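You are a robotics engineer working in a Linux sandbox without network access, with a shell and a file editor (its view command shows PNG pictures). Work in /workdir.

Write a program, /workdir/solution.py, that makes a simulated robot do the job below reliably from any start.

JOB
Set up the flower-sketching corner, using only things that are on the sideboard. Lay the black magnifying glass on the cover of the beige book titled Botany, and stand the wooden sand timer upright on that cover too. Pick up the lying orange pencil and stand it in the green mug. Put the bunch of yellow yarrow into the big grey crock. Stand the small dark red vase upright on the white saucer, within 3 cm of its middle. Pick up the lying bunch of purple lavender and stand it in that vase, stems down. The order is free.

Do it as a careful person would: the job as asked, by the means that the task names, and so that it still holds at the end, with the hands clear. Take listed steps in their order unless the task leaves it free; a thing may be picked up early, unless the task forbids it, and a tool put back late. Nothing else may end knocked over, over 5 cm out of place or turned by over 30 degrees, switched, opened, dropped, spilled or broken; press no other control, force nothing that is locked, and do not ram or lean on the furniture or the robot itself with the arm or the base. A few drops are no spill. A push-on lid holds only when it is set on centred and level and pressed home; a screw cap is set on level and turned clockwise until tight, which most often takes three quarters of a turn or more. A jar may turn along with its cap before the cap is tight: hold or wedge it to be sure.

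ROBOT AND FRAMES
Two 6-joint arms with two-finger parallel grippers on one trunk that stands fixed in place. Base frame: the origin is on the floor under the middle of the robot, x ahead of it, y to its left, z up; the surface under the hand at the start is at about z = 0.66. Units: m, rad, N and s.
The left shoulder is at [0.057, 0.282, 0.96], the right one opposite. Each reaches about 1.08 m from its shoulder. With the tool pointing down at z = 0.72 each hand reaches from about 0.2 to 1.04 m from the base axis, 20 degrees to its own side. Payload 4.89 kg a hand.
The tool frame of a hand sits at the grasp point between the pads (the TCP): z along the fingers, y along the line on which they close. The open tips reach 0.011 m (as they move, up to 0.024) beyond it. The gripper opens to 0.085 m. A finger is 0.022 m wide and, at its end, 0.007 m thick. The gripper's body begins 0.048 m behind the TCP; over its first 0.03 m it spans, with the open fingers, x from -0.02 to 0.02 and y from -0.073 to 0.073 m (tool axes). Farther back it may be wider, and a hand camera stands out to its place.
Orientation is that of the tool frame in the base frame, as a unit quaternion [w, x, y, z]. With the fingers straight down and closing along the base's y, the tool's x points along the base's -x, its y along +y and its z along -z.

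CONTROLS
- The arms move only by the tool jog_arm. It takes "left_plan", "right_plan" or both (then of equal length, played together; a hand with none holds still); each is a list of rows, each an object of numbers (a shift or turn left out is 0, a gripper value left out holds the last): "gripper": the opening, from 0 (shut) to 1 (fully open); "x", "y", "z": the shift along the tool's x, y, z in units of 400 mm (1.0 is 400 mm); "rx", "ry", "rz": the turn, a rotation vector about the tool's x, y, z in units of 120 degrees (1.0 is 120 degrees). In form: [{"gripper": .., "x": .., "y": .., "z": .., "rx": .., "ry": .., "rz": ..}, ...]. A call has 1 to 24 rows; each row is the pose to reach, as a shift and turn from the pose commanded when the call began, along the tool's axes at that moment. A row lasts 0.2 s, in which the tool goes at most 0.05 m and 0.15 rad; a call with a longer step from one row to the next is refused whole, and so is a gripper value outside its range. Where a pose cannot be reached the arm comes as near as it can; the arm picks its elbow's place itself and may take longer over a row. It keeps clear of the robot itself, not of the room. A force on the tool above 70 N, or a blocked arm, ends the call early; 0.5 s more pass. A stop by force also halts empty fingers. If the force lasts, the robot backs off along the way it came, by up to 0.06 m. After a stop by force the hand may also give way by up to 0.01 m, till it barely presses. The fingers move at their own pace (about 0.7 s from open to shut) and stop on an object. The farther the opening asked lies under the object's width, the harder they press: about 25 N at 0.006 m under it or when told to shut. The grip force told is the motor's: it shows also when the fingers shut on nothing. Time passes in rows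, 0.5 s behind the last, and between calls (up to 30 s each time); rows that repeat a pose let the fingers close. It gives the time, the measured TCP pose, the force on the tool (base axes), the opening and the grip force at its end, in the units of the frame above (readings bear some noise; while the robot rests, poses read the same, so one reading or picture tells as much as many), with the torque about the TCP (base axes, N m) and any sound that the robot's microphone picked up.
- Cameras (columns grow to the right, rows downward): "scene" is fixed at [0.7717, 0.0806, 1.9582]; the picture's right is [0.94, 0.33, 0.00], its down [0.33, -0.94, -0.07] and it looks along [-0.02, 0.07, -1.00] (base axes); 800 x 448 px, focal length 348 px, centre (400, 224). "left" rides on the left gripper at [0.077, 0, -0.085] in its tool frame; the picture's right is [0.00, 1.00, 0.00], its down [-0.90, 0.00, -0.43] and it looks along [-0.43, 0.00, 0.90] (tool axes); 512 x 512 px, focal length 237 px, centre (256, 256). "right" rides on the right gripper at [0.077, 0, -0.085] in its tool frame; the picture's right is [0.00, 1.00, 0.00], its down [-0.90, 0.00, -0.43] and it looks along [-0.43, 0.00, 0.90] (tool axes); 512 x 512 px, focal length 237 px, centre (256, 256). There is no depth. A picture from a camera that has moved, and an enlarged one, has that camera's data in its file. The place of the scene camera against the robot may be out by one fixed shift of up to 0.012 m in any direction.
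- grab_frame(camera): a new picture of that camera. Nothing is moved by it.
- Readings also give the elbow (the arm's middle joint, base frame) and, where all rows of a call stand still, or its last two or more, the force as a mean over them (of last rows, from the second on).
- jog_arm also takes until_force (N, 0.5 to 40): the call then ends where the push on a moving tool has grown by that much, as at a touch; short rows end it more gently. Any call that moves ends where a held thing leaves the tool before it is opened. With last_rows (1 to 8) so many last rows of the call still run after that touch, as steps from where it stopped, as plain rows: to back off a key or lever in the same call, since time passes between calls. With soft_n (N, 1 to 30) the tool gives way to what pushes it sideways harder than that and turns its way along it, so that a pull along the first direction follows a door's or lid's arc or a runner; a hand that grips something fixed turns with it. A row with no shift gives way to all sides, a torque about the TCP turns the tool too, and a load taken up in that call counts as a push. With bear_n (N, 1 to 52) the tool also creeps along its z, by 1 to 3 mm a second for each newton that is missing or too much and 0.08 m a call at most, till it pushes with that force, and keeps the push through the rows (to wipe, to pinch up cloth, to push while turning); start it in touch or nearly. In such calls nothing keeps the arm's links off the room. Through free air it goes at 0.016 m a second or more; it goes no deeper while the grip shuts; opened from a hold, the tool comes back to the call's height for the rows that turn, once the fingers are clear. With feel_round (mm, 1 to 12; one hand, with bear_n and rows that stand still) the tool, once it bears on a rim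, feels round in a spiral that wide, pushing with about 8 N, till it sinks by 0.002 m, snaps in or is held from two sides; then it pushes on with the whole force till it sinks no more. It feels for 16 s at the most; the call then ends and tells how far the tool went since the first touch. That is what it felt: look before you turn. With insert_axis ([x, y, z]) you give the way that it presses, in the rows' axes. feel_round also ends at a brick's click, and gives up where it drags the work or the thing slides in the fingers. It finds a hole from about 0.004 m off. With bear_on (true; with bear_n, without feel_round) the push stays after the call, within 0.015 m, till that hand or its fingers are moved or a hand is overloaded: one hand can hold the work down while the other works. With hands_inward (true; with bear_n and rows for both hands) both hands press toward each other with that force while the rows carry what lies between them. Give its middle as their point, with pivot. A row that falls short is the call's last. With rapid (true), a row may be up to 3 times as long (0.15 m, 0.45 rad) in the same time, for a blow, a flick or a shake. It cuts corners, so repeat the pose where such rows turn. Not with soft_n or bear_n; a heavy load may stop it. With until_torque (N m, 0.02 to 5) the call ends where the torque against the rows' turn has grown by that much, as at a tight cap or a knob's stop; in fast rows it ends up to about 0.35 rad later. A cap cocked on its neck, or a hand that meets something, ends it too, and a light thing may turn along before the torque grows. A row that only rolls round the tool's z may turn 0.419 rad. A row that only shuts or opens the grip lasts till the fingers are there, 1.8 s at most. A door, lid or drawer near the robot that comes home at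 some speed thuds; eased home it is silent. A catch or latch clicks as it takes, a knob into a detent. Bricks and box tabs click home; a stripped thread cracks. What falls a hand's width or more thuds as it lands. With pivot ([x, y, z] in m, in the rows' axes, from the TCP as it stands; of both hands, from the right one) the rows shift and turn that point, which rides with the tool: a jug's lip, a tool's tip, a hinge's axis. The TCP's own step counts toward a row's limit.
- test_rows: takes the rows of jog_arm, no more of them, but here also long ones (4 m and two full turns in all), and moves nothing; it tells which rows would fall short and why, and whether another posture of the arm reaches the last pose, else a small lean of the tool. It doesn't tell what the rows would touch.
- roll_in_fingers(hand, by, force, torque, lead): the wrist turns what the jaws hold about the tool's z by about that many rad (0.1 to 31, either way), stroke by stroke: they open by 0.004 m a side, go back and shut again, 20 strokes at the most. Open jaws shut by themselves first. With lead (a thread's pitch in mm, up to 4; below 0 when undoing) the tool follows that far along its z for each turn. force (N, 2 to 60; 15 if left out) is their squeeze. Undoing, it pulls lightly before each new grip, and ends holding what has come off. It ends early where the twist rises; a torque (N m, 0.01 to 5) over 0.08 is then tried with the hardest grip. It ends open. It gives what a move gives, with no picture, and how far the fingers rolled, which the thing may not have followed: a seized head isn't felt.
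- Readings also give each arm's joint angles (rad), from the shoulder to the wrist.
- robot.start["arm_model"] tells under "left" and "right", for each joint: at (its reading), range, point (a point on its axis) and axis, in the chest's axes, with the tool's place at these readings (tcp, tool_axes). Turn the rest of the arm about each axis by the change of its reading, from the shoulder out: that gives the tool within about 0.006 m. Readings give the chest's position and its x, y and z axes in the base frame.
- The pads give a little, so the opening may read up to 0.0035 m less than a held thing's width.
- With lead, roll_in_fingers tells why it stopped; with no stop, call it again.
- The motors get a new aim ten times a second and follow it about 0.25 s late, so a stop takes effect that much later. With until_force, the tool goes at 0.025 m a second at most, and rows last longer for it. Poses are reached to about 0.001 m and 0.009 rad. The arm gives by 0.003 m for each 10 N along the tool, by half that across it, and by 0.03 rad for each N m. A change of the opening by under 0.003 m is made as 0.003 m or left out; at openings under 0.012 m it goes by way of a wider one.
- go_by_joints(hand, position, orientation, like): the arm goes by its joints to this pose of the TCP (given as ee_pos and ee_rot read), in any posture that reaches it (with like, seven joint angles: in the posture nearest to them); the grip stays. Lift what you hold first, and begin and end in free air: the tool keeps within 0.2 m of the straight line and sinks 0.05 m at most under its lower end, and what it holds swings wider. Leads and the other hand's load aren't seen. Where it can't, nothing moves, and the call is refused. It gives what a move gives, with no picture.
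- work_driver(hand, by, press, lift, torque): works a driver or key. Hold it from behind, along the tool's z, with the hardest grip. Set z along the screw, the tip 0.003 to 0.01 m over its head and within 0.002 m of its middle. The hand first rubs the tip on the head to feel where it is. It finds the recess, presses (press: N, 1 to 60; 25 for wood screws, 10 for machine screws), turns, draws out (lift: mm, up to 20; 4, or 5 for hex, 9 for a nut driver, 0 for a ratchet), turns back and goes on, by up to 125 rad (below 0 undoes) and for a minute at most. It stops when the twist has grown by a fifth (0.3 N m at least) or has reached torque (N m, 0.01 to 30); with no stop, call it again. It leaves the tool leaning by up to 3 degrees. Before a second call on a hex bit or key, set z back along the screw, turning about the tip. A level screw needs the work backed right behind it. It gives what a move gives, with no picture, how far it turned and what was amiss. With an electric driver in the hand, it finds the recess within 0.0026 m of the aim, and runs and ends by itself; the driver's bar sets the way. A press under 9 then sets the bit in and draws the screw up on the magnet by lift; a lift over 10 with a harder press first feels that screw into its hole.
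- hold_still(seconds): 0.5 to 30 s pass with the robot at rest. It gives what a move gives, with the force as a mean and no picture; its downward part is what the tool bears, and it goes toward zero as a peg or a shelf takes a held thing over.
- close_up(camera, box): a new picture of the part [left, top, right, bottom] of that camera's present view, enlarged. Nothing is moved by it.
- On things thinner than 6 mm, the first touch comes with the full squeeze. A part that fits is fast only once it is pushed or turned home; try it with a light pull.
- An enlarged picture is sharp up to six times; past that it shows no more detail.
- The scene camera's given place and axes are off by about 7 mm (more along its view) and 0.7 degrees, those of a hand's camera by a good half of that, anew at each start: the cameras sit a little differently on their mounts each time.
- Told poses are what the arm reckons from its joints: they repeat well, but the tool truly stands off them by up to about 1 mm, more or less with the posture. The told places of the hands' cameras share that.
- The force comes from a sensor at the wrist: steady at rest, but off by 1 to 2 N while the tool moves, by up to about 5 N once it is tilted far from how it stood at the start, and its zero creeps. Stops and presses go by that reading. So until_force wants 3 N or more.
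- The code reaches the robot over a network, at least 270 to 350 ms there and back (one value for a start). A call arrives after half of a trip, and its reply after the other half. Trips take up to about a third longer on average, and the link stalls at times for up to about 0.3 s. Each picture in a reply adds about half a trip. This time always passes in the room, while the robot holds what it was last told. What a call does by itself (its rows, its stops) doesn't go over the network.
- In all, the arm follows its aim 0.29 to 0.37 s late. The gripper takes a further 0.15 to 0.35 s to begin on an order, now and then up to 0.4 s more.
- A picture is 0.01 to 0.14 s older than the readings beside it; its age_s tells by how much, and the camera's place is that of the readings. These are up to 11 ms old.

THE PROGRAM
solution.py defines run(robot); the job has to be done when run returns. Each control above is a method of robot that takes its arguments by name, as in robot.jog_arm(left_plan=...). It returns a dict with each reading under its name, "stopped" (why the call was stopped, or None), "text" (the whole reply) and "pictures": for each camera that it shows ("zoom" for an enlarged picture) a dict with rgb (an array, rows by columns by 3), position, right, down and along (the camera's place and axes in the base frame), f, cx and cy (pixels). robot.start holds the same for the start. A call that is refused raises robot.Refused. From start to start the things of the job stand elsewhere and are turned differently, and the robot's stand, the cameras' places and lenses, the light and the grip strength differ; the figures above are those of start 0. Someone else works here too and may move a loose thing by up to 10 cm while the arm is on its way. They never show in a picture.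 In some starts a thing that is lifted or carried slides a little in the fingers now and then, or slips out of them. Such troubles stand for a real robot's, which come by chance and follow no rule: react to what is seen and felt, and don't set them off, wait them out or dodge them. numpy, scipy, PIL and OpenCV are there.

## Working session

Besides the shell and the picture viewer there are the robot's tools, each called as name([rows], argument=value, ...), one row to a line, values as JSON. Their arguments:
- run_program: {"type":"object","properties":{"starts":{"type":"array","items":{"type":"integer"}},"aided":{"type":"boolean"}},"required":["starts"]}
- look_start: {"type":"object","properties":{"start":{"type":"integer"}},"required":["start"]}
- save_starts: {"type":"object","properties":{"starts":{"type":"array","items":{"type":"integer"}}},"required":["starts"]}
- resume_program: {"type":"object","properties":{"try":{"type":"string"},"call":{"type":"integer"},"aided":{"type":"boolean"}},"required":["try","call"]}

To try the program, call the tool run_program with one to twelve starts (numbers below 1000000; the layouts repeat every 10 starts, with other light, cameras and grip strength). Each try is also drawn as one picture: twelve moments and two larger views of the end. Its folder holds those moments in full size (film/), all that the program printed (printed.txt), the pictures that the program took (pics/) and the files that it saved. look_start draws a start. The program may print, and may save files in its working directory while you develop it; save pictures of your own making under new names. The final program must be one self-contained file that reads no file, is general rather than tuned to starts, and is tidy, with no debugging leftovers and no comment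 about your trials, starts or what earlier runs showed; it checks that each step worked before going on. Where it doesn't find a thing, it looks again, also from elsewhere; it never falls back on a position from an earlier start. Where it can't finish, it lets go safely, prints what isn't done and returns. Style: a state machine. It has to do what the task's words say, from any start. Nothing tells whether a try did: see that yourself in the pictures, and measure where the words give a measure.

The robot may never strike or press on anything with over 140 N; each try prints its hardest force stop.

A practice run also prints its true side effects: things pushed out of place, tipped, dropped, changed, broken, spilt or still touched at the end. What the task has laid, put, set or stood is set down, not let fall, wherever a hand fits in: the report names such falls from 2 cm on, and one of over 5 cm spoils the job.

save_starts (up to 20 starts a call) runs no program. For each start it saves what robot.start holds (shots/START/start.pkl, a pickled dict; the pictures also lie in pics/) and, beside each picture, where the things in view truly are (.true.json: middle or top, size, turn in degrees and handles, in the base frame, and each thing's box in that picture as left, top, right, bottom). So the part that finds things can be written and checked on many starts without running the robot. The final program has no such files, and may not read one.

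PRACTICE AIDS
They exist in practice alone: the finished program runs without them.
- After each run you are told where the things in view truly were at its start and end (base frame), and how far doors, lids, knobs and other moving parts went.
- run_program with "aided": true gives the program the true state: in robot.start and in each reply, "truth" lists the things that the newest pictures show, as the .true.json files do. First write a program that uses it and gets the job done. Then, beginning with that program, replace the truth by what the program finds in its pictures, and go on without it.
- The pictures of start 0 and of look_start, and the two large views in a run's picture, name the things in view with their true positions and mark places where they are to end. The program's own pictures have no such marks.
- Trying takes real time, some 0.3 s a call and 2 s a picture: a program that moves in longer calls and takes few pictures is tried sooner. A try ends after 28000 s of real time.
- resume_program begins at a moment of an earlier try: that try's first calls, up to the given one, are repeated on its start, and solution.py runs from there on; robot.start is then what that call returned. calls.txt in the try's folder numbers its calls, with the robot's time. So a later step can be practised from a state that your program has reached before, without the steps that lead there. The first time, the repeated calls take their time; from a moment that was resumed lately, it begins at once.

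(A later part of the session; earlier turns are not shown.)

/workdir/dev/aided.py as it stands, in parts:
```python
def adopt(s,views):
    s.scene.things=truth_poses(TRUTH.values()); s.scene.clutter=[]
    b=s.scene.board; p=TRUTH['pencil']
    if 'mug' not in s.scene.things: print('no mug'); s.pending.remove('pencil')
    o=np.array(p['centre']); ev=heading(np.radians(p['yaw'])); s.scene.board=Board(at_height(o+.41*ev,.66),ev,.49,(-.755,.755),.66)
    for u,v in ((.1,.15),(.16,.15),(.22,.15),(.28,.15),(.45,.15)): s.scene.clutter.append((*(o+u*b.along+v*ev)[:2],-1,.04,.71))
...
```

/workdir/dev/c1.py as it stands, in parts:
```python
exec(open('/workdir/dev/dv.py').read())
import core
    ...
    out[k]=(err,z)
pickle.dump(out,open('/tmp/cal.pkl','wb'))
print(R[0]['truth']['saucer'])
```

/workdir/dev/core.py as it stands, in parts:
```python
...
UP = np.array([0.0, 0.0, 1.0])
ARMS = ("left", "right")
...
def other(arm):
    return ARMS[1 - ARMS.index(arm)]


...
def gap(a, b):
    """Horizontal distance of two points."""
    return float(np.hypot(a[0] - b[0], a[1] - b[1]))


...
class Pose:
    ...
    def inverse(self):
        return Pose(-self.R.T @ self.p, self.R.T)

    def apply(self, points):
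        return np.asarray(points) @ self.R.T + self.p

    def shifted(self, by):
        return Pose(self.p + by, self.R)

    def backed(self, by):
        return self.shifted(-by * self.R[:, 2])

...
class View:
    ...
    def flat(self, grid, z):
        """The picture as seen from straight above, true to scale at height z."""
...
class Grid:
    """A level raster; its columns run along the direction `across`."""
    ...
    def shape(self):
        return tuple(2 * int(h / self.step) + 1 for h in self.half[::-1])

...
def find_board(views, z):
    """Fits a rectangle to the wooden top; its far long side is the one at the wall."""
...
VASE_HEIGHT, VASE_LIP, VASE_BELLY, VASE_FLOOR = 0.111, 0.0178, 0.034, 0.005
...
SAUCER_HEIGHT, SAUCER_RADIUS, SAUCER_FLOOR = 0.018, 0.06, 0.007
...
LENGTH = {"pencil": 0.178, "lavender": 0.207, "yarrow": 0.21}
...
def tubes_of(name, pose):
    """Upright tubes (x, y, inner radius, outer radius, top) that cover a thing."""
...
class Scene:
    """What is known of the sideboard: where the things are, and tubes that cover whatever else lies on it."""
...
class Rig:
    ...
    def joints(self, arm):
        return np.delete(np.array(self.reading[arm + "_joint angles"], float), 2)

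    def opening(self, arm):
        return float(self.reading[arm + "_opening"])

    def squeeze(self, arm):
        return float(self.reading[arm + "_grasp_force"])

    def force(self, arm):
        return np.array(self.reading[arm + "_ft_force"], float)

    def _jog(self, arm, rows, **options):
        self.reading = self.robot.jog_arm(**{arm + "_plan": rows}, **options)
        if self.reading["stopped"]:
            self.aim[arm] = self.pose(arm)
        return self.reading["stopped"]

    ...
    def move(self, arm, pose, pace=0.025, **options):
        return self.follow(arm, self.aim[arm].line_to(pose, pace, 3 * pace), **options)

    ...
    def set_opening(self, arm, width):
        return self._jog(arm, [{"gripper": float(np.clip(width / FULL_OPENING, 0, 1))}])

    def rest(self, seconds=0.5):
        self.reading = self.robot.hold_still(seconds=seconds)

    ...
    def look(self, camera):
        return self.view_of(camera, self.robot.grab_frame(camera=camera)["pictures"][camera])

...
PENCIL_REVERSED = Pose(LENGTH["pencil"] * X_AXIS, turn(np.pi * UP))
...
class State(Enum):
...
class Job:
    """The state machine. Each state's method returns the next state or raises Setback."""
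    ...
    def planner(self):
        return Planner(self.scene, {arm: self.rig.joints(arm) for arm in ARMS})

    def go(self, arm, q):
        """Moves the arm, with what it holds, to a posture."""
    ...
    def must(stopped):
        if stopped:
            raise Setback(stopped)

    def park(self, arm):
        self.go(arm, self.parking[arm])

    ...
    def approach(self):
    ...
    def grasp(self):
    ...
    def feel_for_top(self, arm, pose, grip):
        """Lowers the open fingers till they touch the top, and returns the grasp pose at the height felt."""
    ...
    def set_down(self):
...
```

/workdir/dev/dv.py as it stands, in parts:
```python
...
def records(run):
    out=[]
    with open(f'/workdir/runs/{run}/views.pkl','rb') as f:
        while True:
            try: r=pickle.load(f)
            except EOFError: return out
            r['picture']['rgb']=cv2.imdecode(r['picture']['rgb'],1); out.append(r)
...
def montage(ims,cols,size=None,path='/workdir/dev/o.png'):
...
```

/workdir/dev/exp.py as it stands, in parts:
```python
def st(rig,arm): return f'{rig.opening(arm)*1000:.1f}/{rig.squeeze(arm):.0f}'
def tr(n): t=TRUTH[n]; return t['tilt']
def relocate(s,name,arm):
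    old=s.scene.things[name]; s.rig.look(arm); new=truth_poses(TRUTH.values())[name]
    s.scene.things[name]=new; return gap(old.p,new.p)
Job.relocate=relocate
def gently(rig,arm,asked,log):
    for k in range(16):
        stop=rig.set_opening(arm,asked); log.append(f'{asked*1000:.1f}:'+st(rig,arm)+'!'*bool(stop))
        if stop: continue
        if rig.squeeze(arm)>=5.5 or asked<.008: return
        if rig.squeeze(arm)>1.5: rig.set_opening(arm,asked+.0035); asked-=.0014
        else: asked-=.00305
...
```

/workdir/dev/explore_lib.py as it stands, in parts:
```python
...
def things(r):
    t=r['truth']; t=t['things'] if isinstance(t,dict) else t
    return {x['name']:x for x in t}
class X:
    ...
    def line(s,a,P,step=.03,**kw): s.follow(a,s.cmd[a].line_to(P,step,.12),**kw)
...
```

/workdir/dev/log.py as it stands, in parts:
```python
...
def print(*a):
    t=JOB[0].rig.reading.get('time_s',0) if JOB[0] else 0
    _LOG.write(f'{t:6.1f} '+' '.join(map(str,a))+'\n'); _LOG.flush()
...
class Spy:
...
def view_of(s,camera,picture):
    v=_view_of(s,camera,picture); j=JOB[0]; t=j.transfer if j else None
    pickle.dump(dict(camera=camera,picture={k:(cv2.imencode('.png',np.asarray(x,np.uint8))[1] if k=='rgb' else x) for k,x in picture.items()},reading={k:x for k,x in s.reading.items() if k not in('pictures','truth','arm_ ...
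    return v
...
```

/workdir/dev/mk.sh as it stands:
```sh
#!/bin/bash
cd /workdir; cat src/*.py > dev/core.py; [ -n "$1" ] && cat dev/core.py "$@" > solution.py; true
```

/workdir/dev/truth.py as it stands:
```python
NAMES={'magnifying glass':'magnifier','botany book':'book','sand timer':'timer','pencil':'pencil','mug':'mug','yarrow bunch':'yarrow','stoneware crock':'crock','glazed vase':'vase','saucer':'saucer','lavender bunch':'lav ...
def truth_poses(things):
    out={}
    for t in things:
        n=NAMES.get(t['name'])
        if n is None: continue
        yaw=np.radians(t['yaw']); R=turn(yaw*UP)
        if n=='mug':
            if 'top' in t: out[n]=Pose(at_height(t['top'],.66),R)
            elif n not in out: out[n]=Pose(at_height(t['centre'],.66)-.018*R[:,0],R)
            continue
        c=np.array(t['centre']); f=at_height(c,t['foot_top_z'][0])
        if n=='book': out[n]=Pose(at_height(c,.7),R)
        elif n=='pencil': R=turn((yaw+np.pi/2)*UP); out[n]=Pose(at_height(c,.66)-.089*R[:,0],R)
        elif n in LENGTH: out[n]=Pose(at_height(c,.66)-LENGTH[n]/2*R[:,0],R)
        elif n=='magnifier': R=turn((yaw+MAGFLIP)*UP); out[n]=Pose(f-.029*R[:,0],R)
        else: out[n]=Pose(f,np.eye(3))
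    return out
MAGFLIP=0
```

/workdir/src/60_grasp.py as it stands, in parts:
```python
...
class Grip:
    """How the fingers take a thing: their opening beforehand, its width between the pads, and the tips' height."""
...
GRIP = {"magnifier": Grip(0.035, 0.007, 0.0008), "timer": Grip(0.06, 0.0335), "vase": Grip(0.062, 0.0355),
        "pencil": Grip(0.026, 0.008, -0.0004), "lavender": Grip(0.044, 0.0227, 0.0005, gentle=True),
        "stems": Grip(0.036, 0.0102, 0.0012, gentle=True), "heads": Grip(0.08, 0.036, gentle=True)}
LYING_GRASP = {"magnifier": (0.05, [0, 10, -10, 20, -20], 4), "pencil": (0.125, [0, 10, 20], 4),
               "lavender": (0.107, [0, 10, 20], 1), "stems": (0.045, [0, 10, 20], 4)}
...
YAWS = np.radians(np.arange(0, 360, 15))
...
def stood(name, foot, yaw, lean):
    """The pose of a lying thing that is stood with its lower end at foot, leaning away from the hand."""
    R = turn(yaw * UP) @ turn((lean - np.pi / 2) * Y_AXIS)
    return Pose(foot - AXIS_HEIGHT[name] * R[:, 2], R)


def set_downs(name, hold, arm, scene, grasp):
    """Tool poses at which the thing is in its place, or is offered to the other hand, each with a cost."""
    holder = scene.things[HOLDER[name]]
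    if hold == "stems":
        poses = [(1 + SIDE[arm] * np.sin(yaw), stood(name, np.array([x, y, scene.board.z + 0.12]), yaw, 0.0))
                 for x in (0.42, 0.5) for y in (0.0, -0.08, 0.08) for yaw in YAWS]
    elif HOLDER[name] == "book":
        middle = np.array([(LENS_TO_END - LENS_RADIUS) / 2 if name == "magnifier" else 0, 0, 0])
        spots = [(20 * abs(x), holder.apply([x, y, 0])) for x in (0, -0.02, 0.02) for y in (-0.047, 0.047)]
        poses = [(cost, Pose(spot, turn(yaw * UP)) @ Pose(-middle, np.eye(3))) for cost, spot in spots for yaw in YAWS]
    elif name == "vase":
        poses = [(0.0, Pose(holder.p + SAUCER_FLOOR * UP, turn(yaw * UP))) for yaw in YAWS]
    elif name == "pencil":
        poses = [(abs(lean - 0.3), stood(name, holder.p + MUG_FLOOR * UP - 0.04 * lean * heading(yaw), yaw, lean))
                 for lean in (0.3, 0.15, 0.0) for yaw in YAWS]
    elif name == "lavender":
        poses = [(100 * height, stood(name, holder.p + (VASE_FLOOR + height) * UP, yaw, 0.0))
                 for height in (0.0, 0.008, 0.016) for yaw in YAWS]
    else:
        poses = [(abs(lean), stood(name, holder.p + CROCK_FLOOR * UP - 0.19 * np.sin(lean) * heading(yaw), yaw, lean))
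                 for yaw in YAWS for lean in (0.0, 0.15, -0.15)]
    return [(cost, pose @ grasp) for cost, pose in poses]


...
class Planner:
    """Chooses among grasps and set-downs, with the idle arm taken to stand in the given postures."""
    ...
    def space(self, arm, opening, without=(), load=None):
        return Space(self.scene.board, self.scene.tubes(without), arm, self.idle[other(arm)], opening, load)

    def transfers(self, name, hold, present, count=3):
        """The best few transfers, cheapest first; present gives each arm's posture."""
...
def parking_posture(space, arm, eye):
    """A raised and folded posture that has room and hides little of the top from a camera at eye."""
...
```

```bash
cd /workdir; python - <<'E'
s=open('dev/exp.py').read()
s=s[:s.index('def gently')]+'''
def gently(rig,arm,asked,log,pose):
    for k in range(16):
        stop=rig.set_opening(arm,asked); log.append(f'{asked*1000:.1f}:'+st(rig,arm)+f'z{rig.force(arm)[2]:.0f}'+'!'*bool(stop))
        if stop: continue
        if rig.squeeze(arm)>=6.5 or asked<.008: return
        if rig.squeeze(arm)>2.5: rig.set_opening(arm,asked+.0035); asked-=.0014
        else: asked-=.00305
def reach(s,name,hold,at,lean):
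    rig=s.rig; LYING_GRASP[hold]=(at,[lean],1); key={'lavender':'lavender bunch','yarrow':'yarrow bunch'}[name]
    for k in range(3):
        if TRUTH[key]['centre'][2]<.6 or TRUTH[key]['centre'][2]>.69: print('RESULT gone'); return
        s.scene.things[name]=truth_poses(TRUTH.values())[name]
        ts=Planner(s.scene,s.parking).transfers(name,hold,{a:rig.joints(a) for a in ARMS},1)
        if not ts: print('RESULT no plan',name,at,lean); return
        t=s.transfer=ts[0]; arm=t.arm
        if s.approach() is State.GRASP:
            pose=s.scene.things[name]@t.grasp; rig.move(arm,pose.backed(.04))
            if s.relocate(name,arm)<.004: break
            rig.move(arm,pose.backed(.11))
    return s.feel_for_top(arm,pose,GRIP[hold])
def cycle(s,at,lean,w):
    rig=s.rig; name=hold='lavender'; key='lavender bunch'; GRIP[hold]=Grip(w+.024,w,-.0004,gentle=True)
    pose=reach(s,name,hold,at,lean)
    if pose is None: return
    t=s.transfer; arm=t.arm; log=[]
    gently(rig,arm,w+.005,log,pose); log=log[-4:]+['|']
    s.held[arm]=t; res='held'
    try:
        s.must(rig.move(arm,pose.shifted(.015*UP),.005)); s.must(rig.move(arm,pose.shifted(.07*UP),.014)); q=rig.joints(arm); log.append(st(rig,arm))
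        s.go(arm,t.set_down.q_above); log.append(st(rig,arm)); rig.rest(10); rig.look(arm); log.append(st(rig,arm))
        exp=rig.pose(arm)@t.grasp.inverse(); log.append(f"off {((np.array(TRUTH[key]['centre'])-exp.apply([LENGTH[name]/2,0,.011]))@exp.R*1000).round()} tilt {tr(key)}")
        s.go(arm,q); rig.move(arm,pose.shifted(.003*UP),.006,until_force=4)
    except Setback as e: res='LOST '+str(e)[8:18]+st(rig,arm); pose=rig.pose(arm); rig.look(arm)
    s.held.clear(); print('RESULT',arm,at,lean,res,*log)
    rig.set_opening(arm,GRIP[hold].opening); rig.move(arm,pose.backed(.08)); rig.look(arm); rig.look('scene')
def run(robot):
    s=JOB[0]=Job(Spy(robot)); rig=s.rig
    views=[rig.view_of(c,robot.start['pictures'][c]) for c in ('scene',*ARMS)]
    s.scene=Scene(find_board(views,.66)); s.adopt(views); T=s.scene.things
    s.scene.clutter+=tubes_of('vase',T['vase']); T['vase']=T['saucer'].shifted(SAUCER_FLOOR*UP)
    s.parking={a:parking_posture(s.planner().space(a,.085),a,views[0].pose.p) for a in ARMS}
    for args in [(.175,10,.038),(.175,25,.038),(.185,0,.04),(.16,20,.035),(.088,0,.02),(.09,15,.02)]:
        try: cycle(s,*args)
        except Setback as e: print('RESULT fail',args[:4],e); s.held.clear(); rig.set_opening(s.transfer.arm,.06); rig.move(s.transfer.arm,rig.aim[s.transfer.arm].shifted(.08*UP))
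    GRIP['stems']=Grip(.036,.0102,.002,True); pose=reach(s,'yarrow','stems',.045,10)
    if pose is None: return
    arm=s.transfer.arm
    for a,o in ((.0085,.036),(.0085,.014),(.008,.014),(.008,.036)):
        log=[]
        for k in range(6): rig.set_opening(arm,o); rig.set_opening(arm,a); log.append(st(rig,arm)+f'z{rig.force(arm)[2]:.0f}')
        print('RESULT stems',a,o,*log)
    rig.set_opening(arm,.036); rig.move(arm,pose.backed(.08))
'''
open('dev/exp.py','w').write(s)
E
python - <<'E'
import re
s=open('/workdir/src/60_grasp.py').read()
s=s.replace('''        poses = [(100 * height, stood(name, holder.p + (VASE_FLOOR + height) * UP, yaw, 0.0))
                 for height in (0.0, 0.008, 0.016) for yaw in YAWS]''','''        poses = [(100 * height, stood(name, holder.p + (VASE_FLOOR + height) * UP, yaw, 0.0))
                 for height in (0.0, 0.045, 0.055) for yaw in YAWS]''')
open('/workdir/src/60_grasp.py','w').write(s)
E
bash dev/mk.sh dev/truth.py dev/log.py dev/aided.py dev/exp.py
```

```text
(no output)
```

run_program(starts=[20,21,22,23,28], aided=true)

```text
start 20: the program ran to its end; ended at 320 s after 152 calls; force stops 0; side effects: cut yarrow broken; cut lavender broken; picture: runs/023_start20/film.png
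truly, at the start (base frame, m): magnifying glass middle [0.772, 0.004, 0.664], turned 54.0 degrees; botany book middle [0.773, -0.237, 0.696], turned -36.0 degrees; sand timer middle [0.727, 0.198, 0.7], turned 89.0 degrees; pencil middle [0.276, 0.162, 0.664], turned 45.0 degrees; mug top [0.371, 0.572, 0.667], turned -111.0 degrees; yarrow bunch middle [0.435, 0.211, 0.678], turned -49.0 degrees; stoneware crock middle [0.969, -0.066, 0.779], turned 126.0 degrees; glazed vase middle [0.616, 0.067, 0.715], turned 80.0 degrees; saucer middle [0.489, -0.094, 0.669], turned -133.0 degrees; lavender bunch middle [0.525, 0.402, 0.671], turned 161.0 degrees; red vase top [0.616, 0.067, 0.665], turned 80.0 degrees
truly, at the end (base frame, m): magnifying glass middle [0.772, 0.004, 0.664], turned 54.0 degrees; botany book middle [0.773, -0.237, 0.696], turned -36.0 degrees; sand timer middle [0.727, 0.198, 0.7], turned 89.0 degrees; pencil middle [0.276, 0.162, 0.664], turned 45.0 degrees; mug top [0.371, 0.572, 0.667], turned -111.0 degrees; yarrow bunch middle [0.434, 0.21, 0.678], turned -49.0 degrees; stoneware crock middle [0.969, -0.066, 0.779], turned 126.0 degrees; glazed vase middle [0.616, 0.067, 0.715], turned 80.0 degrees; saucer middle [0.489, -0.094, 0.669], turned -133.0 degrees; lavender bunch middle [0.525, 0.395, 0.671], turned 161.0 degrees; mint bunch middle [0.264, 0.411, 0.67], turned 127.0 degrees; mug middle [0.365, 0.555, 0.707], turned -111.0 degrees; middle sideboard door middle [0.232, 0.11, 0.399], turned to 0.0 degrees (shut 0.0, open 100.0)
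truly, parts that move: middle sideboard door turns from 0 (shut) to 100 (open) degrees: 0 at the start, 0 to 0 on the way, 0 at the end

start 21: the program ran to its end; ended at 390 s after 173 calls; force stops 0; side effects: cut yarrow broken; cut lavender broken; picture: runs/023_start21/film.png
truly, at the start (base frame, m): magnifying glass middle [0.595, -0.245, 0.664], turned 53.0 degrees; botany book middle [0.773, -0.308, 0.696], turned -36.0 degrees; sand timer middle [0.749, 0.071, 0.7], turned 141.0 degrees; pencil middle [0.276, 0.091, 0.664], turned 45.0 degrees; mug top [0.484, 0.394, 0.667], turned -175.0 degrees; yarrow bunch middle [0.435, 0.14, 0.678], turned -49.0 degrees; stoneware crock middle [0.902, -0.113, 0.779], turned -45.0 degrees; glazed vase middle [0.791, 0.004, 0.715], turned -107.0 degrees; saucer middle [0.504, -0.127, 0.669], turned 92.0 degrees; lavender bunch middle [0.6, 0.255, 0.671], turned 138.0 degrees; red vase top [0.791, 0.004, 0.665], turned -107.0 degrees
truly, at the end (base frame, m): magnifying glass middle [0.595, -0.245, 0.664], turned 53.0 degrees; botany book middle [0.773, -0.308, 0.696], turned -36.0 degrees; sand timer middle [0.749, 0.071, 0.7], turned 141.0 degrees; pencil middle [0.276, 0.091, 0.664], turned 45.0 degrees; mug top [0.484, 0.394, 0.667], turned -175.0 degrees; yarrow bunch middle [0.434, 0.14, 0.678], turned -49.0 degrees; stoneware crock middle [0.902, -0.113, 0.779], turned -45.0 degrees; glazed vase middle [0.791, 0.004, 0.715], turned -107.0 degrees; saucer middle [0.504, -0.127, 0.669], turned 92.0 degrees; lavender bunch middle [0.601, 0.253, 0.671], turned 141.0 degrees; red vase top [0.791, 0.004, 0.665], turned -107.0 degrees; mug middle [0.467, 0.392, 0.707], turned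 -175.0 degrees; mint bunch middle [0.264, 0.341, 0.67], turned 127.0 degrees

start 22: the program ran to its end; ended at 458 s after 210 calls; force stops 0; side effects: cut lavender broken; picture: runs/023_start22/film.png
truly, at the start (base frame, m): magnifying glass middle [0.609, -0.114, 0.664], turned 29.0 degrees; botany book middle [0.809, -0.272, 0.696], turned -36.0 degrees; sand timer middle [0.742, 0.152, 0.7], turned -59.0 degrees; pencil middle [0.312, 0.127, 0.664], turned 45.0 degrees; mug top [0.604, 0.356, 0.667], turned 152.0 degrees; yarrow bunch middle [0.471, 0.176, 0.678], turned -49.0 degrees; stoneware crock middle [0.989, -0.078, 0.779], turned 47.0 degrees; glazed vase middle [0.7, 0.021, 0.715], turned 92.0 degrees; saucer middle [0.545, -0.01, 0.669], turned -45.0 degrees; lavender bunch middle [0.582, 0.224, 0.671], turned -45.0 degrees; red vase top [0.7, 0.021, 0.665], turned 92.0 degrees
truly, at the end (base frame, m): magnifying glass middle [0.609, -0.114, 0.664], turned 29.0 degrees; botany book middle [0.809, -0.272, 0.696], turned -36.0 degrees; sand timer middle [0.742, 0.152, 0.7], turned -59.0 degrees; pencil middle [0.312, 0.127, 0.664], turned 45.0 degrees; mug top [0.604, 0.356, 0.667], turned 152.0 degrees; yarrow bunch middle [0.471, 0.176, 0.678], turned -49.0 degrees; stoneware crock middle [0.989, -0.078, 0.779], turned 47.0 degrees; glazed vase middle [0.7, 0.021, 0.715], turned 92.0 degrees; saucer middle [0.545, -0.01, 0.669], turned -45.0 degrees; lavender bunch middle [0.585, 0.231, 0.671], turned -41.0 degrees; red vase top [0.7, 0.021, 0.665], turned 92.0 degrees; mug middle [0.588, 0.365, 0.707], turned 152.0 degrees; mint bunch middle [0.3, 0.376, 0.67], turned 127.0 degrees; middle sideboard door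 middle [0.267, 0.074, 0.399], turned to 0.0 degrees (shut 0.0, open 100.0)
truly, parts that move: middle sideboard door turns from 0 (shut) to 100 (open) degrees: 0 at the start, 0 to 0 on the way, 0 at the end

start 23: the program ran to its end; ended at 355 s after 159 calls; force stops 0; side effects: cut lavender on the floor; cut lavender was dropped, not set down; picture: runs/023_start23/film.png
truly, at the start (base frame, m): magnifying glass middle [0.676, -0.169, 0.664], turned -132.0 degrees; botany book middle [0.809, -0.343, 0.696], turned -36.0 degrees; sand timer middle [0.652, -0.033, 0.7], turned -114.0 degrees; pencil middle [0.312, 0.056, 0.664], turned 45.0 degrees; mug top [0.452, 0.363, 0.667], turned 151.0 degrees; yarrow bunch middle [0.471, 0.105, 0.678], turned -49.0 degrees; stoneware crock middle [0.938, -0.148, 0.779], turned -45.0 degrees; glazed vase middle [0.779, 0.105, 0.715], turned 58.0 degrees; saucer middle [0.503, -0.156, 0.669], turned -63.0 degrees; lavender bunch middle [0.624, 0.198, 0.671], turned 127.0 degrees; red vase top [0.779, 0.105, 0.665], turned 58.0 degrees
truly, at the end (base frame, m): magnifying glass middle [0.676, -0.169, 0.664], turned -132.0 degrees; botany book middle [0.809, -0.343, 0.696], turned -36.0 degrees; sand timer middle [0.652, -0.033, 0.7], turned -114.0 degrees; pencil middle [0.312, 0.056, 0.664], turned 45.0 degrees; yarrow bunch middle [0.472, 0.106, 0.678], turned -48.0 degrees; stoneware crock middle [0.938, -0.148, 0.779], turned -45.0 degrees; glazed vase middle [0.779, 0.105, 0.715], turned 58.0 degrees; saucer middle [0.503, -0.156, 0.669], turned -63.0 degrees; lavender bunch middle [0.275, -0.128, 0.029], turned 2.0 degrees; mug middle [0.436, 0.371, 0.707], turned 151.0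 degrees; mint bunch middle [0.3, 0.305, 0.67], turned 127.0 degrees; middle sideboard door middle [0.267, 0.004, 0.399], turned to 0.0 degrees (shut 0.0, open 100.0)
truly, parts that move: middle sideboard door turns from 0 (shut) to 100 (open) degrees: 0 at the start, 0 to 0 on the way, 0 at the end

start 28: the program ran to its end; ended at 142 s after 80 calls; force stops 0; side effects: cut lavender was dropped, not set down; picture: runs/023_start28/film.png
truly, at the start (base frame, m): magnifying glass middle [0.691, -0.126, 0.664], turned 154.0 degrees; botany book middle [0.809, -0.272, 0.696], turned -36.0 degrees; sand timer middle [0.879, 0.053, 0.7], turned 141.0 degrees; pencil middle [0.312, 0.127, 0.664], turned 45.0 degrees; mug top [0.443, 0.47, 0.667], turned 152.0 degrees; yarrow bunch middle [0.471, 0.176, 0.678], turned -49.0 degrees; stoneware crock middle [0.938, -0.077, 0.779], turned -45.0 degrees; glazed vase middle [0.788, 0.003, 0.715], turned 177.0 degrees; saucer middle [0.561, -0.022, 0.669], turned 129.0 degrees; lavender bunch middle [0.702, 0.225, 0.671], turned -25.0 degrees
truly, at the end (base frame, m): magnifying glass middle [0.691, -0.126, 0.664], turned 154.0 degrees; botany book middle [0.809, -0.272, 0.696], turned -36.0 degrees; sand timer middle [0.879, 0.053, 0.7], turned 141.0 degrees; pencil middle [0.312, 0.127, 0.664], turned 45.0 degrees; mug top [0.443, 0.47, 0.667], turned 152.0 degrees; yarrow bunch middle [0.471, 0.176, 0.678], turned -48.0 degrees; stoneware crock middle [0.938, -0.077, 0.779], turned -45.0 degrees; glazed vase middle [0.788, 0.003, 0.715], turned 177.0 degrees; saucer middle [0.561, -0.022, 0.669], turned 129.0 degrees; lavender bunch middle [0.47, -0.001, 0.674], turned 173.0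 degrees; mint bunch middle [0.3, 0.376, 0.67], turned 127.0 degrees; mug middle [0.427, 0.479, 0.707], turned 152.0 degrees
```

```bash
cd /workdir; for d in runs/023_*; do echo "-- $d"; grep -h RESULT $d/log.txt | cut -c15-230; done
```

```text
-- runs/023_start20
left 0.175 10 held 43.0:46.1/11z-0 | 46.1/11 46.1/11 46.1/12 off [-2.  0. -1.] tilt 88
no plan lavender 0.175 25
left 0.185 0 held 45.0:48.1/12z3 | 47.6/10 47.6/10 47.6/10 off [0. 1. 0.] tilt 86
left 0.16 20 LOST in row 2 (37.1/2 40.0:40.3/0z-0 37.0:36.5/28z1 |
no plan lavender 0.088 0
left 0.09 15 held 25.0:24.9/0z0 21.9:22.0/0z0 18.9:20.9/6z0 | 20.9/7 20.9/7 20.9/7 off [ 0.  0. -1.] tilt 88
stems 0.0085 0.036 10.4/6z0 9.9/14z0 10.4/6z0 9.9/16z0 9.6/16z0 9.9/4z1
stems 0.0085 0.014 9.6/15z0 9.9/3z1 9.6/16z0 9.9/3z0 9.9/3z0 9.9/3z0
stems 0.008 0.014 9.3/16z0 9.6/4z0 9.6/4z0 9.6/4z0 9.6/4z0 9.6/4z0
stems 0.008 0.036 9.6/4z0 9.6/4z0 9.6/3z0 9.6/3z0 9.6/4z0 9.6/4z0
-- runs/023_start21
left 0.175 10 held 43.0:46.4/9z0 | 46.4/9 46.4/9 46.4/9 off [-1.  1. -1.] tilt 89
no plan lavender 0.175 25
no plan lavender 0.185 0
left 0.16 20 held 40.0:40.3/0z-0 37.0:38.4/4z-0 35.6:38.0/5z-0 34.2:37.6/9z0 | 37.6/9 37.6/8 37.6/8 off [-1.  2. -2.] tilt 89
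right 0.088 0 held 25.0:25.1/0z0 21.9:27.7/0z0 18.9:21.3/6z1 17.5:21.3/10z0 | 21.3/10 21.3/9 21.3/9 off [-1. -0. -1.] tilt 88
right 0.09 15 held 25.0:25.1/0z-0 21.9:22.4/1z-0 18.9:21.7/8z0 | 21.7/7 21.7/8 21.7/8 off [-1. -0. -1.] tilt 88
stems 0.0085 0.036 12.5/0z-0 9.1/0z-0 9.1/2z-0 9.1/0z-0 9.1/1z-0 9.1/2z-0
stems 0.0085 0.014 9.1/0z0 9.1/1z-0 9.1/2z-0 9.1/1z-0 9.1/1z-1 9.1/3z-0
stems 0.008 0.014 8.4/18z-0 8.4/19z-0 9.1/2z-0 8.7/4z-0 8.4/18z-0 9.1/2z-0
stems 0.008 0.036 8.7/3z-0 9.1/1z0 9.1/2z-0 8.7/4z-0 9.1/2z-0 9.1/3z0
-- runs/023_start22
left 0.175 10 held 43.0:46.0/8z0 | 46.0/8 46.0/9 46.0/9 off [-1.  0. -0.] tilt 88
left 0.175 25 held 43.0:45.6/8z-1 | 45.6/8 45.6/8 45.6/8 off [-0.  1. -1.] tilt 88
left 0.185 0 held 45.0:48.0/10z1 | 48.0/10 48.0/9 48.0/9 off [-0.  2. -1.] tilt 87
left 0.16 20 LOST in row 1 (34.8/7 40.0:40.0/0z0 37.0:37.2/1z3! 37.0:37.2/0z3 33.9:35.2/14z1 |
right 0.088 0 held 25.0:25.2/0z-0 21.9:22.3/0z0 18.9:21.1/7z-0 | 21.1/6 21.1/6 21.1/7 off [-2.  0. -1.] tilt 88
right 0.09 15 held 25.0:25.2/0z0 21.9:22.3/0z0 18.9:20.8/5z0 17.5:19.9/8z0 | 19.9/8 19.9/9 19.9/8 off [-1.  1. -2.] tilt 88
stems 0.0085 0.036 10.8/6z0 10.8/6z1 10.3/12z0 10.8/4z0 10.8/6z0 10.8/6z0
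stems 0.0085 0.014 10.3/12z1 10.3/13z1 10.8/4z0 10.8/6z0 10.8/6z0 10.3/12z0
stems 0.008 0.014 10.3/10z0 10.3/13z0 10.3/12z0 10.3/13z0 10.3/14z0 10.3/11z0
stems 0.008 0.036 10.0/13z0 10.0/14z0 10.0/15z-0 10.3/6z0 10.0/14z0 10.0/16z0
-- runs/023_start23
right 0.175 10 held 43.0:46.5/8z1 | 46.5/8 45.6/7 45.6/6 off [ 4. -1. -2.] tilt 89
right 0.175 25 held 43.0:46.5/7z1 | 46.5/6 46.5/7 46.5/7 off [-2.  1. -1.] tilt 88
right 0.185 0 LOST in row 22 44.4/0 45.0:48.3/8z0 | 48.3/8 48.3/8 48.3/8 off [-0.  1. -1.] tilt 88
no plan lavender 0.16 20
right 0.088 0 LOST in row 13 15.9/0 25.0:25.2/0z-0 21.9:22.8/0z0 18.9:21.6/8z0 | 21.6/8 21.6/8 21.6/8 off [ 1.  0. -7.] tilt 84
gone
stems 0.0085 0.036 10.8/3z1 10.8/5z1 10.8/5z0 10.8/5z0 10.8/6z1 10.8/6z0
stems 0.0085 0.014 10.8/6z0 10.5/6z0 10.5/10z0 10.8/4z0 10.8/5z0 10.8/5z0
stems 0.008 0.014 10.8/5z0 10.8/6z0 10.8/6z0 10.8/6z0 10.5/6z0 10.5/6z0
stems 0.008 0.036 10.8/6z1 10.8/5z0 10.8/6z0 10.5/6z1 10.8/6z0 10.5/5z0
-- runs/023_start28
no plan lavender 0.175 10
no plan lavender 0.175 25
no plan lavender 0.185 0
no plan lavender 0.16 20
right 0.088 0 LOST in row 14 20.8/1 25.0:25.3/0z1 21.9:23.2/2z0 18.9:22.4/10z1 | 22.4/10
no plan lavender 0.09 15
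stems 0.0085 0.036 10.9/4z1 10.9/5z1 10.4/13z1 10.4/6z1 10.4/13z1 10.4/5z1
stems 0.0085 0.014 9.9/13z1 10.4/6z1 10.4/3z1 10.4/6z1 10.4/4z1 10.4/6z1
stems 0.008 0.014 9.9/14z1 9.9/7z1 10.4/4z1 9.9/6z1 10.4/4z1 9.9/7z1
stems 0.008 0.036 10.4/4z1 9.9/7z1 10.4/4z1 9.9/6z1 10.4/4z1 9.9/6z1
```

```bash
cd /workdir; python - <<'E'
s=open('dev/exp.py').read()
s=s[:s.index('def gently')]+'''
def reach(s,name):
    rig=s.rig
    for k in range(3):
        s.scene.things[name]=truth_poses(TRUTH.values())[name]
        t=s.transfer=Planner(s.scene,s.parking).transfers(name,name,{a:rig.joints(a) for a in ARMS},1)[0]; arm=t.arm; s.scene.things[name]=t.thing
        rig.set_opening(arm,GRIP[name].opening); s.park(other(arm)); s.go(arm,t.q_hover); rig.move(arm,(t.thing@t.grasp).backed(.05)); rig.look(arm)
        new=truth_poses(TRUTH.values())[name]
        if name=='pencil' and new.R[:,0]@t.thing.R[:,0]<0: new=new@PENCIL_REVERSED
        if gap(new.p,t.thing.p)<.004: break
        rig.move(arm,(t.thing@t.grasp).backed(.11))
    pose=t.thing@t.grasp
    if name=='pencil': return s.feel_for_top(arm,pose,Grip(.026,.008,.0006))
    rig.move(arm,pose,.006); return pose
def G(w): return float(w/.085)
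def run(robot):
    s=JOB[0]=Job(Spy(robot)); rig=s.rig
    views=[rig.view_of(c,robot.start['pictures'][c]) for c in ('scene',*ARMS)]
    s.scene=Scene(find_board(views,.66)); s.adopt(views)
    s.parking={a:parking_posture(s.planner().space(a,.085),a,views[0].pose.p) for a in ARMS}
    pose=reach(s,'timer'); arm=s.transfer.arm
    rig.set_opening(arm,.03); W=rig.opening(arm); print('RESULT timer',st(rig,arm))
    for under in (.3,.8,1.3,1.8,2.4,3.0,4.0):
        for o in (.004,.02):
            log=[]
            for k in range(5):
                rig.set_opening(arm,W+o); t0=rig.reading['time_s']; rig.set_opening(arm,W-under/1000); log.append(st(rig,arm)+f"t{rig.reading['time_s']-t0:.1f}")
            print('RESULT timer',under,o,*log)
    rig.set_opening(arm,.06); rig.move(arm,pose.backed(.1))
    pose=reach(s,'pencil'); arm=s.transfer.arm
    for a in (.0075,.0065,.0057,.005):
        for mode in range(4):
            log=[]
            for k in range(5):
                rig.set_opening(arm,.02); t0=rig.reading['time_s']
                if mode==0: rig.set_opening(arm,a)
                if mode==1: rig._jog(arm,[dict(gripper=G(a),x=.0004*(-1)**k)]+[dict(x=.0004*(-1)**k)]*4)
                if mode==2: rig._jog(arm,[dict(gripper=G(a+.0031*j)) for j in (3,2,1,0)])
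                if mode==3: rig._jog(arm,[dict(gripper=G(a+.0005*j),x=.0004*(-1)**k*j/23) for j in range(23,-1,-1)])
                log.append(st(rig,arm)+f"t{rig.reading['time_s']-t0:.1f}"); rig.rest(1); log[-1]+='>'+f'{rig.squeeze(arm):.0f}'
            print('RESULT pencil',a,mode,*log)
    rig.set_opening(arm,.026); rig.move(arm,pose.backed(.1))
'''
open('dev/exp2.py','w').write(s)
E
bash dev/mk.sh dev/truth.py dev/log.py dev/aided.py dev/exp2.py
```

```text
(no output)
```

run_program(starts=[20,22], aided=true)

```text
start 20: the program ran to its end; ended at 815 s after 400 calls; force stops 0; side effects: none; picture: runs/024_start20/film.png
truly, at the start (base frame, m): magnifying glass middle [0.772, 0.004, 0.664], turned 54.0 degrees; botany book middle [0.773, -0.237, 0.696], turned -36.0 degrees; sand timer middle [0.727, 0.198, 0.7], turned 89.0 degrees; pencil middle [0.276, 0.162, 0.664], turned 45.0 degrees; mug top [0.371, 0.572, 0.667], turned -111.0 degrees; yarrow bunch middle [0.435, 0.211, 0.678], turned -49.0 degrees; stoneware crock middle [0.969, -0.066, 0.779], turned 126.0 degrees; glazed vase middle [0.616, 0.067, 0.715], turned 80.0 degrees; saucer middle [0.489, -0.094, 0.669], turned -133.0 degrees; lavender bunch middle [0.525, 0.402, 0.671], turned 161.0 degrees; red vase top [0.616, 0.067, 0.665], turned 80.0 degrees
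truly, at the end (base frame, m): magnifying glass middle [0.772, 0.004, 0.664], turned 54.0 degrees; botany book middle [0.773, -0.237, 0.696], turned -36.0 degrees; sand timer middle [0.728, 0.198, 0.7], turned 90.0 degrees; pencil middle [0.276, 0.161, 0.664], turned 45.0 degrees; mug top [0.371, 0.572, 0.667], turned -111.0 degrees; yarrow bunch middle [0.435, 0.211, 0.678], turned -49.0 degrees; stoneware crock middle [0.969, -0.066, 0.779], turned 126.0 degrees; glazed vase middle [0.616, 0.067, 0.715], turned 80.0 degrees; saucer middle [0.489, -0.094, 0.669], turned -133.0 degrees; lavender bunch middle [0.525, 0.402, 0.671], turned 161.0 degrees; mint bunch middle [0.264, 0.411, 0.67], turned 127.0 degrees; middle sideboard door middle [0.232, 0.11, 0.399], turned to 0.0 degrees (shut 0.0, open 100.0); mug middle [0.365, 0.555, 0.707], turned -111.0 degrees
truly, parts that move: middle sideboard door turns from 0 (shut) to 100 (open) degrees: 0 at the start, 0 to 0 on the way, 0 at the end

start 22: the program ran to its end; ended at 814 s after 398 calls; force stops 0; side effects: none; picture: runs/024_start22/film.png
truly, at the start (base frame, m): magnifying glass middle [0.609, -0.114, 0.664], turned 29.0 degrees; botany book middle [0.809, -0.272, 0.696], turned -36.0 degrees; sand timer middle [0.742, 0.152, 0.7], turned -59.0 degrees; pencil middle [0.312, 0.127, 0.664], turned 45.0 degrees; mug top [0.604, 0.356, 0.667], turned 152.0 degrees; yarrow bunch middle [0.471, 0.176, 0.678], turned -49.0 degrees; stoneware crock middle [0.989, -0.078, 0.779], turned 47.0 degrees; glazed vase middle [0.7, 0.021, 0.715], turned 92.0 degrees; saucer middle [0.545, -0.01, 0.669], turned -45.0 degrees; lavender bunch middle [0.582, 0.224, 0.671], turned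 -45.0 degrees; red vase top [0.7, 0.021, 0.665], turned 92.0 degrees
truly, at the end (base frame, m): magnifying glass middle [0.609, -0.114, 0.664], turned 29.0 degrees; botany book middle [0.809, -0.272, 0.696], turned -36.0 degrees; sand timer middle [0.741, 0.152, 0.7], turned -59.0 degrees; pencil middle [0.314, 0.125, 0.664], turned 45.0 degrees; mug top [0.604, 0.356, 0.667], turned 152.0 degrees; yarrow bunch middle [0.471, 0.176, 0.678], turned -49.0 degrees; stoneware crock middle [0.989, -0.078, 0.779], turned 47.0 degrees; glazed vase middle [0.7, 0.021, 0.715], turned 92.0 degrees; saucer middle [0.545, -0.01, 0.669], turned -45.0 degrees; lavender bunch middle [0.582, 0.224, 0.671], turned -45.0 degrees; red vase top [0.7, 0.021, 0.665], turned 92.0 degrees; mint bunch middle [0.3, 0.376, 0.67], turned 127.0 degrees; mug middle [0.588, 0.365, 0.707], turned 152.0 degrees
```

```bash
cd /workdir; for d in runs/024_*; do echo "-- $d"; grep -h RESULT $d/log.txt | cut -c15-230; done
```

```text
-- runs/024_start20
timer 33.1/10
timer 0.3 0.004 33.1/0t1.6 33.1/0t1.4 33.1/0t1.4 33.6/0t1.6 33.1/2t1.6
timer 0.3 0.02 33.1/1t1.5 33.1/0t1.5 33.1/0t1.5 33.1/0t1.5 33.1/0t1.8
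timer 0.8 0.004 33.1/2t1.5 33.1/3t1.6 33.1/1t1.6 33.1/2t1.4 33.1/0t1.5
timer 0.8 0.02 33.1/2t1.5 33.1/1t1.8 33.1/2t1.5 33.1/1t1.5 33.1/3t1.5
timer 1.3 0.004 33.1/3t1.6 33.1/3t1.4 33.1/4t1.6 33.1/3t1.5 33.1/4t1.5
timer 1.3 0.02 33.1/4t1.5 33.1/3t1.5 33.1/4t1.9 33.1/3t1.5 33.1/4t1.5
timer 1.8 0.004 33.1/7t2.4 33.1/4t1.5 33.1/7t2.2 33.1/4t1.4 33.1/7t2.6
timer 1.8 0.02 33.1/4t1.7 33.1/7t2.5 33.1/4t1.7 33.1/7t2.3 33.1/4t1.8
timer 2.4 0.004 33.1/7t1.6 33.1/7t1.5 33.1/7t1.6 33.1/7t2.0 33.1/7t1.6
timer 2.4 0.02 33.1/8t1.5 33.1/7t1.6 33.1/7t1.6 33.1/7t1.7 33.1/7t1.8
timer 3.0 0.004 33.1/9t1.6 33.1/10t1.5 33.1/10t1.6 33.1/10t1.6 33.1/10t1.5
timer 3.0 0.02 33.1/9t2.4 33.1/10t1.5 33.1/10t2.3 33.1/10t2.3 33.1/10t2.3
timer 4.0 0.004 33.1/14t1.6 33.1/13t1.6 33.1/13t1.5 33.1/13t1.5 33.1/17t1.5
timer 4.0 0.02 33.1/14t2.3 33.1/17t1.8 33.1/13t1.5 33.1/14t2.2 33.1/16t2.1
pencil 0.0075 0 7.2/2t1.5>2 8.4/0t1.5>0 8.4/4t1.5>4 8.4/1t1.6>1 8.4/0t1.5>1
pencil 0.0075 1 7.5/2t2.4>2 7.5/2t2.4>2 8.4/0t2.3>0 8.1/3t2.3>3 8.1/1t2.3>0
pencil 0.0075 2 8.1/2t2.5>1 8.1/3t2.7>2 8.4/1t2.9>0 8.1/4t2.6>4 8.4/2t2.7>2
pencil 0.0075 3 8.4/0t6.2>0 8.7/0t6.4>0 8.4/0t6.1>1 8.4/3t6.6>3 8.4/0t6.2>0
pencil 0.0065 0 4.3/19t1.7>19 6.1/0t1.6>0 6.1/0t1.7>0 5.5/0t1.5>0 5.5/0t1.5>0
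pencil 0.0065 1 4.3/16t2.5>17 7.2/3t2.3>2 7.2/21t2.6>21 7.5/22t2.2>22 7.5/21t2.6>22
pencil 0.0065 2 7.5/25t2.1>24 7.5/2t2.2>2 7.5/3t2.8>4 7.2/1t2.0>2 6.7/2t3.4>1
pencil 0.0065 3 7.2/3t6.6>4 8.1/0t6.1>0 8.1/3t6.8>4 7.5/4t6.3>4 4.1/18t6.7>18
pencil 0.0057 0 6.1/0t1.5>0 6.1/0t1.6>0 6.1/0t1.6>0 6.1/0t1.5>0 5.5/0t1.6>0
pencil 0.0057 1 7.2/4t2.5>4 7.5/5t2.3>5 7.5/26t2.4>25 7.2/7t2.4>7 7.2/5t2.4>4
pencil 0.0057 2 7.2/20t2.1>21 7.5/6t3.0>5 7.2/20t2.5>20 7.5/5t2.9>5 7.5/22t2.4>23
pencil 0.0057 3 7.5/23t6.7>23 7.5/25t6.6>25 7.2/28t6.8>28 11.3/0t7.8>23 7.2/6t7.0>6
pencil 0.005 0 7.5/23t1.7>23 7.2/7t1.5>7 7.5/22t1.7>23 7.5/7t1.6>8 7.2/28t1.7>28
pencil 0.005 1 7.5/8t2.4>8 7.2/22t2.1>22 7.5/7t2.4>7 7.2/27t2.5>27 7.2/8t2.4>8
pencil 0.005 2 7.5/9t2.0>9 4.1/18t2.3>18 4.3/0t1.9>0 5.2/0t2.0>0 4.3/0t2.3>0
pencil 0.005 3 7.2/28t6.4>6 7.5/27t6.7>27 7.5/24t6.8>22 7.5/7t6.6>7 7.5/28t6.6>27
-- runs/024_start22
timer 33.6/13
timer 0.3 0.004 33.6/1t1.6 33.6/0t1.4 33.6/0t1.5 33.6/0t1.4 33.6/0t1.4
timer 0.3 0.02 33.6/0t1.8 33.6/0t1.8 33.6/0t1.7 33.6/0t1.8 33.6/0t1.6
timer 0.8 0.004 33.6/1t1.6 33.6/1t1.5 33.6/2t1.6 33.6/1t1.5 33.6/2t1.6
timer 0.8 0.02 33.6/0t1.9 33.6/2t1.6 33.6/0t1.6 33.6/2t1.5 33.6/0t1.8
timer 1.3 0.004 33.6/2t1.6 33.6/2t1.4 33.6/3t1.6 33.6/3t1.6 33.6/3t1.7
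timer 1.3 0.02 33.6/3t1.6 33.6/2t1.8 33.6/3t1.8 33.6/2t1.8 33.6/3t1.5
timer 1.8 0.004 33.6/6t2.3 33.6/6t2.0 33.6/4t2.3 33.6/6t2.4 33.6/6t2.3
timer 1.8 0.02 33.6/4t2.3 33.6/6t2.4 33.6/6t2.3 33.6/6t2.4 33.6/6t2.3
timer 2.4 0.004 33.6/6t1.5 33.6/6t1.6 33.6/6t1.6 33.6/6t1.5 33.6/6t1.5
timer 2.4 0.02 33.6/6t1.8 33.6/6t1.6 33.6/6t1.6 33.6/6t1.7 33.6/6t1.6
timer 3.0 0.004 33.6/10t1.7 33.6/12t1.6 33.6/10t1.6 33.6/11t1.6 33.6/10t1.5
timer 3.0 0.02 33.6/11t1.8 33.6/9t2.4 33.6/11t1.6 33.6/10t1.6 33.6/8t1.5
timer 4.0 0.004 33.6/14t1.4 33.6/14t1.6 33.6/14t1.6 33.6/14t1.4 33.6/14t1.8
timer 4.0 0.02 33.6/14t2.4 33.6/15t1.5 33.6/15t2.4 33.6/17t1.6 33.6/14t2.2
pencil 0.0075 0 8.4/3t1.6>3 8.4/0t1.6>0 8.4/4t1.8>4 8.4/0t1.6>0 8.4/4t1.4>4
pencil 0.0075 1 8.4/1t2.9>1 8.4/0t2.3>0 8.4/3t2.3>3 8.4/0t2.4>0 8.4/4t2.3>4
pencil 0.0075 2 8.4/1t2.5>0 8.4/4t2.5>5 8.4/1t2.7>0 8.4/4t2.9>4 8.4/0t2.7>0
pencil 0.0075 3 8.4/4t6.8>4 8.4/4t6.5>4 8.4/2t6.6>2 8.4/0t6.8>0 8.9/0t6.2>0
pencil 0.0065 0 8.4/6t1.6>6 8.4/6t1.6>6 8.4/6t1.6>6 8.4/6t1.5>6 8.4/6t1.6>6
pencil 0.0065 1 8.4/6t2.3>6 8.4/6t2.4>6 8.4/6t2.5>6 8.4/6t2.3>7 8.4/6t2.3>6
pencil 0.0065 2 8.4/6t3.3>7 8.4/21t2.4>21 8.4/21t2.2>21 8.4/21t1.9>21 8.4/22t2.1>21
pencil 0.0065 3 8.4/7t7.0>7 8.4/20t6.4>21 8.4/20t7.0>21 8.4/6t6.8>5 8.4/5t6.7>5
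pencil 0.0057 0 8.4/21t1.7>22 8.4/21t1.8>22 8.4/22t1.8>21 8.4/21t1.5>21 8.4/21t1.8>21
pencil 0.0057 1 8.4/21t2.6>21 8.4/22t2.4>22 8.4/22t2.6>21 8.4/22t2.4>22 8.4/22t2.4>22
pencil 0.0057 2 8.4/20t2.2>20 8.4/23t3.1>23 8.4/19t2.2>20 8.4/23t3.3>22 8.4/23t3.1>22
pencil 0.0057 3 8.4/22t6.8>22 8.4/21t6.4>21 8.4/22t7.0>22 8.4/20t6.5>20 8.4/21t6.8>21
pencil 0.005 0 8.4/14t2.4>14 8.4/23t1.5>23 8.4/23t1.6>23 8.4/14t2.2>14 8.4/22t1.7>22
pencil 0.005 1 8.4/23t2.9>23 8.4/23t2.4>23 8.4/23t2.3>22 8.4/23t2.4>23 8.4/23t2.4>24
pencil 0.005 2 8.4/23t2.1>23 8.4/23t2.4>23 8.4/23t2.1>23 8.4/23t2.0>23 8.4/23t2.2>23
pencil 0.005 3 8.4/20t6.3>20 8.4/21t6.3>21 8.4/22t6.6>22 8.4/23t6.4>23 8.4/20t6.2>20
```

```bash
cd /workdir; cat > /tmp/a.py <<'E'
exec(open('/workdir/dev/dv.py').read())
ims=[]
for run in ('013_start20','013_start22','013_start25','013_start28'):
    R=records(run)
    for name,h in (('yarrow',.018),('lavender',.011)):
        r=[r for r in R if r['name']==name and r['state']=='approach' and r['camera']=='scene' and r['picture']['f']>1500][0]
        r=[r for r in R if r['name']==name and r['state']=='approach' and r['camera']!='scene' ][0]
        T=truth_poses(r['truth'].values())[name]; v=view_of(r,pickle.load(open('/tmp/cal.pkl','rb'))[run][0])
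        g=Grid(T.apply([.105,0,0]),(.125,.065),.0003,T.R[:,0]); im=v.flat(g,.66+h)[0].astype('u1').copy()
        for s in np.arange(0,.22,.02):
            c=int((s-.105)/.0003+g.shape[1]//2); cv2.line(im,(c,0),(c,25),(255,255,255),1); cv2.putText(im,f'{s*1000:.0f}',(c+2,22),0,.45,(255,255,255),1)
        for y in np.arange(-.06,.061,.01): cv2.line(im,(0,int(y/.0003+g.shape[0]//2)),(12,int(y/.0003+g.shape[0]//2)),(255,255,255),1)
        ims.append(im)
montage(ims,2)
E
python /tmp/a.py
```

```text
(no output)
```

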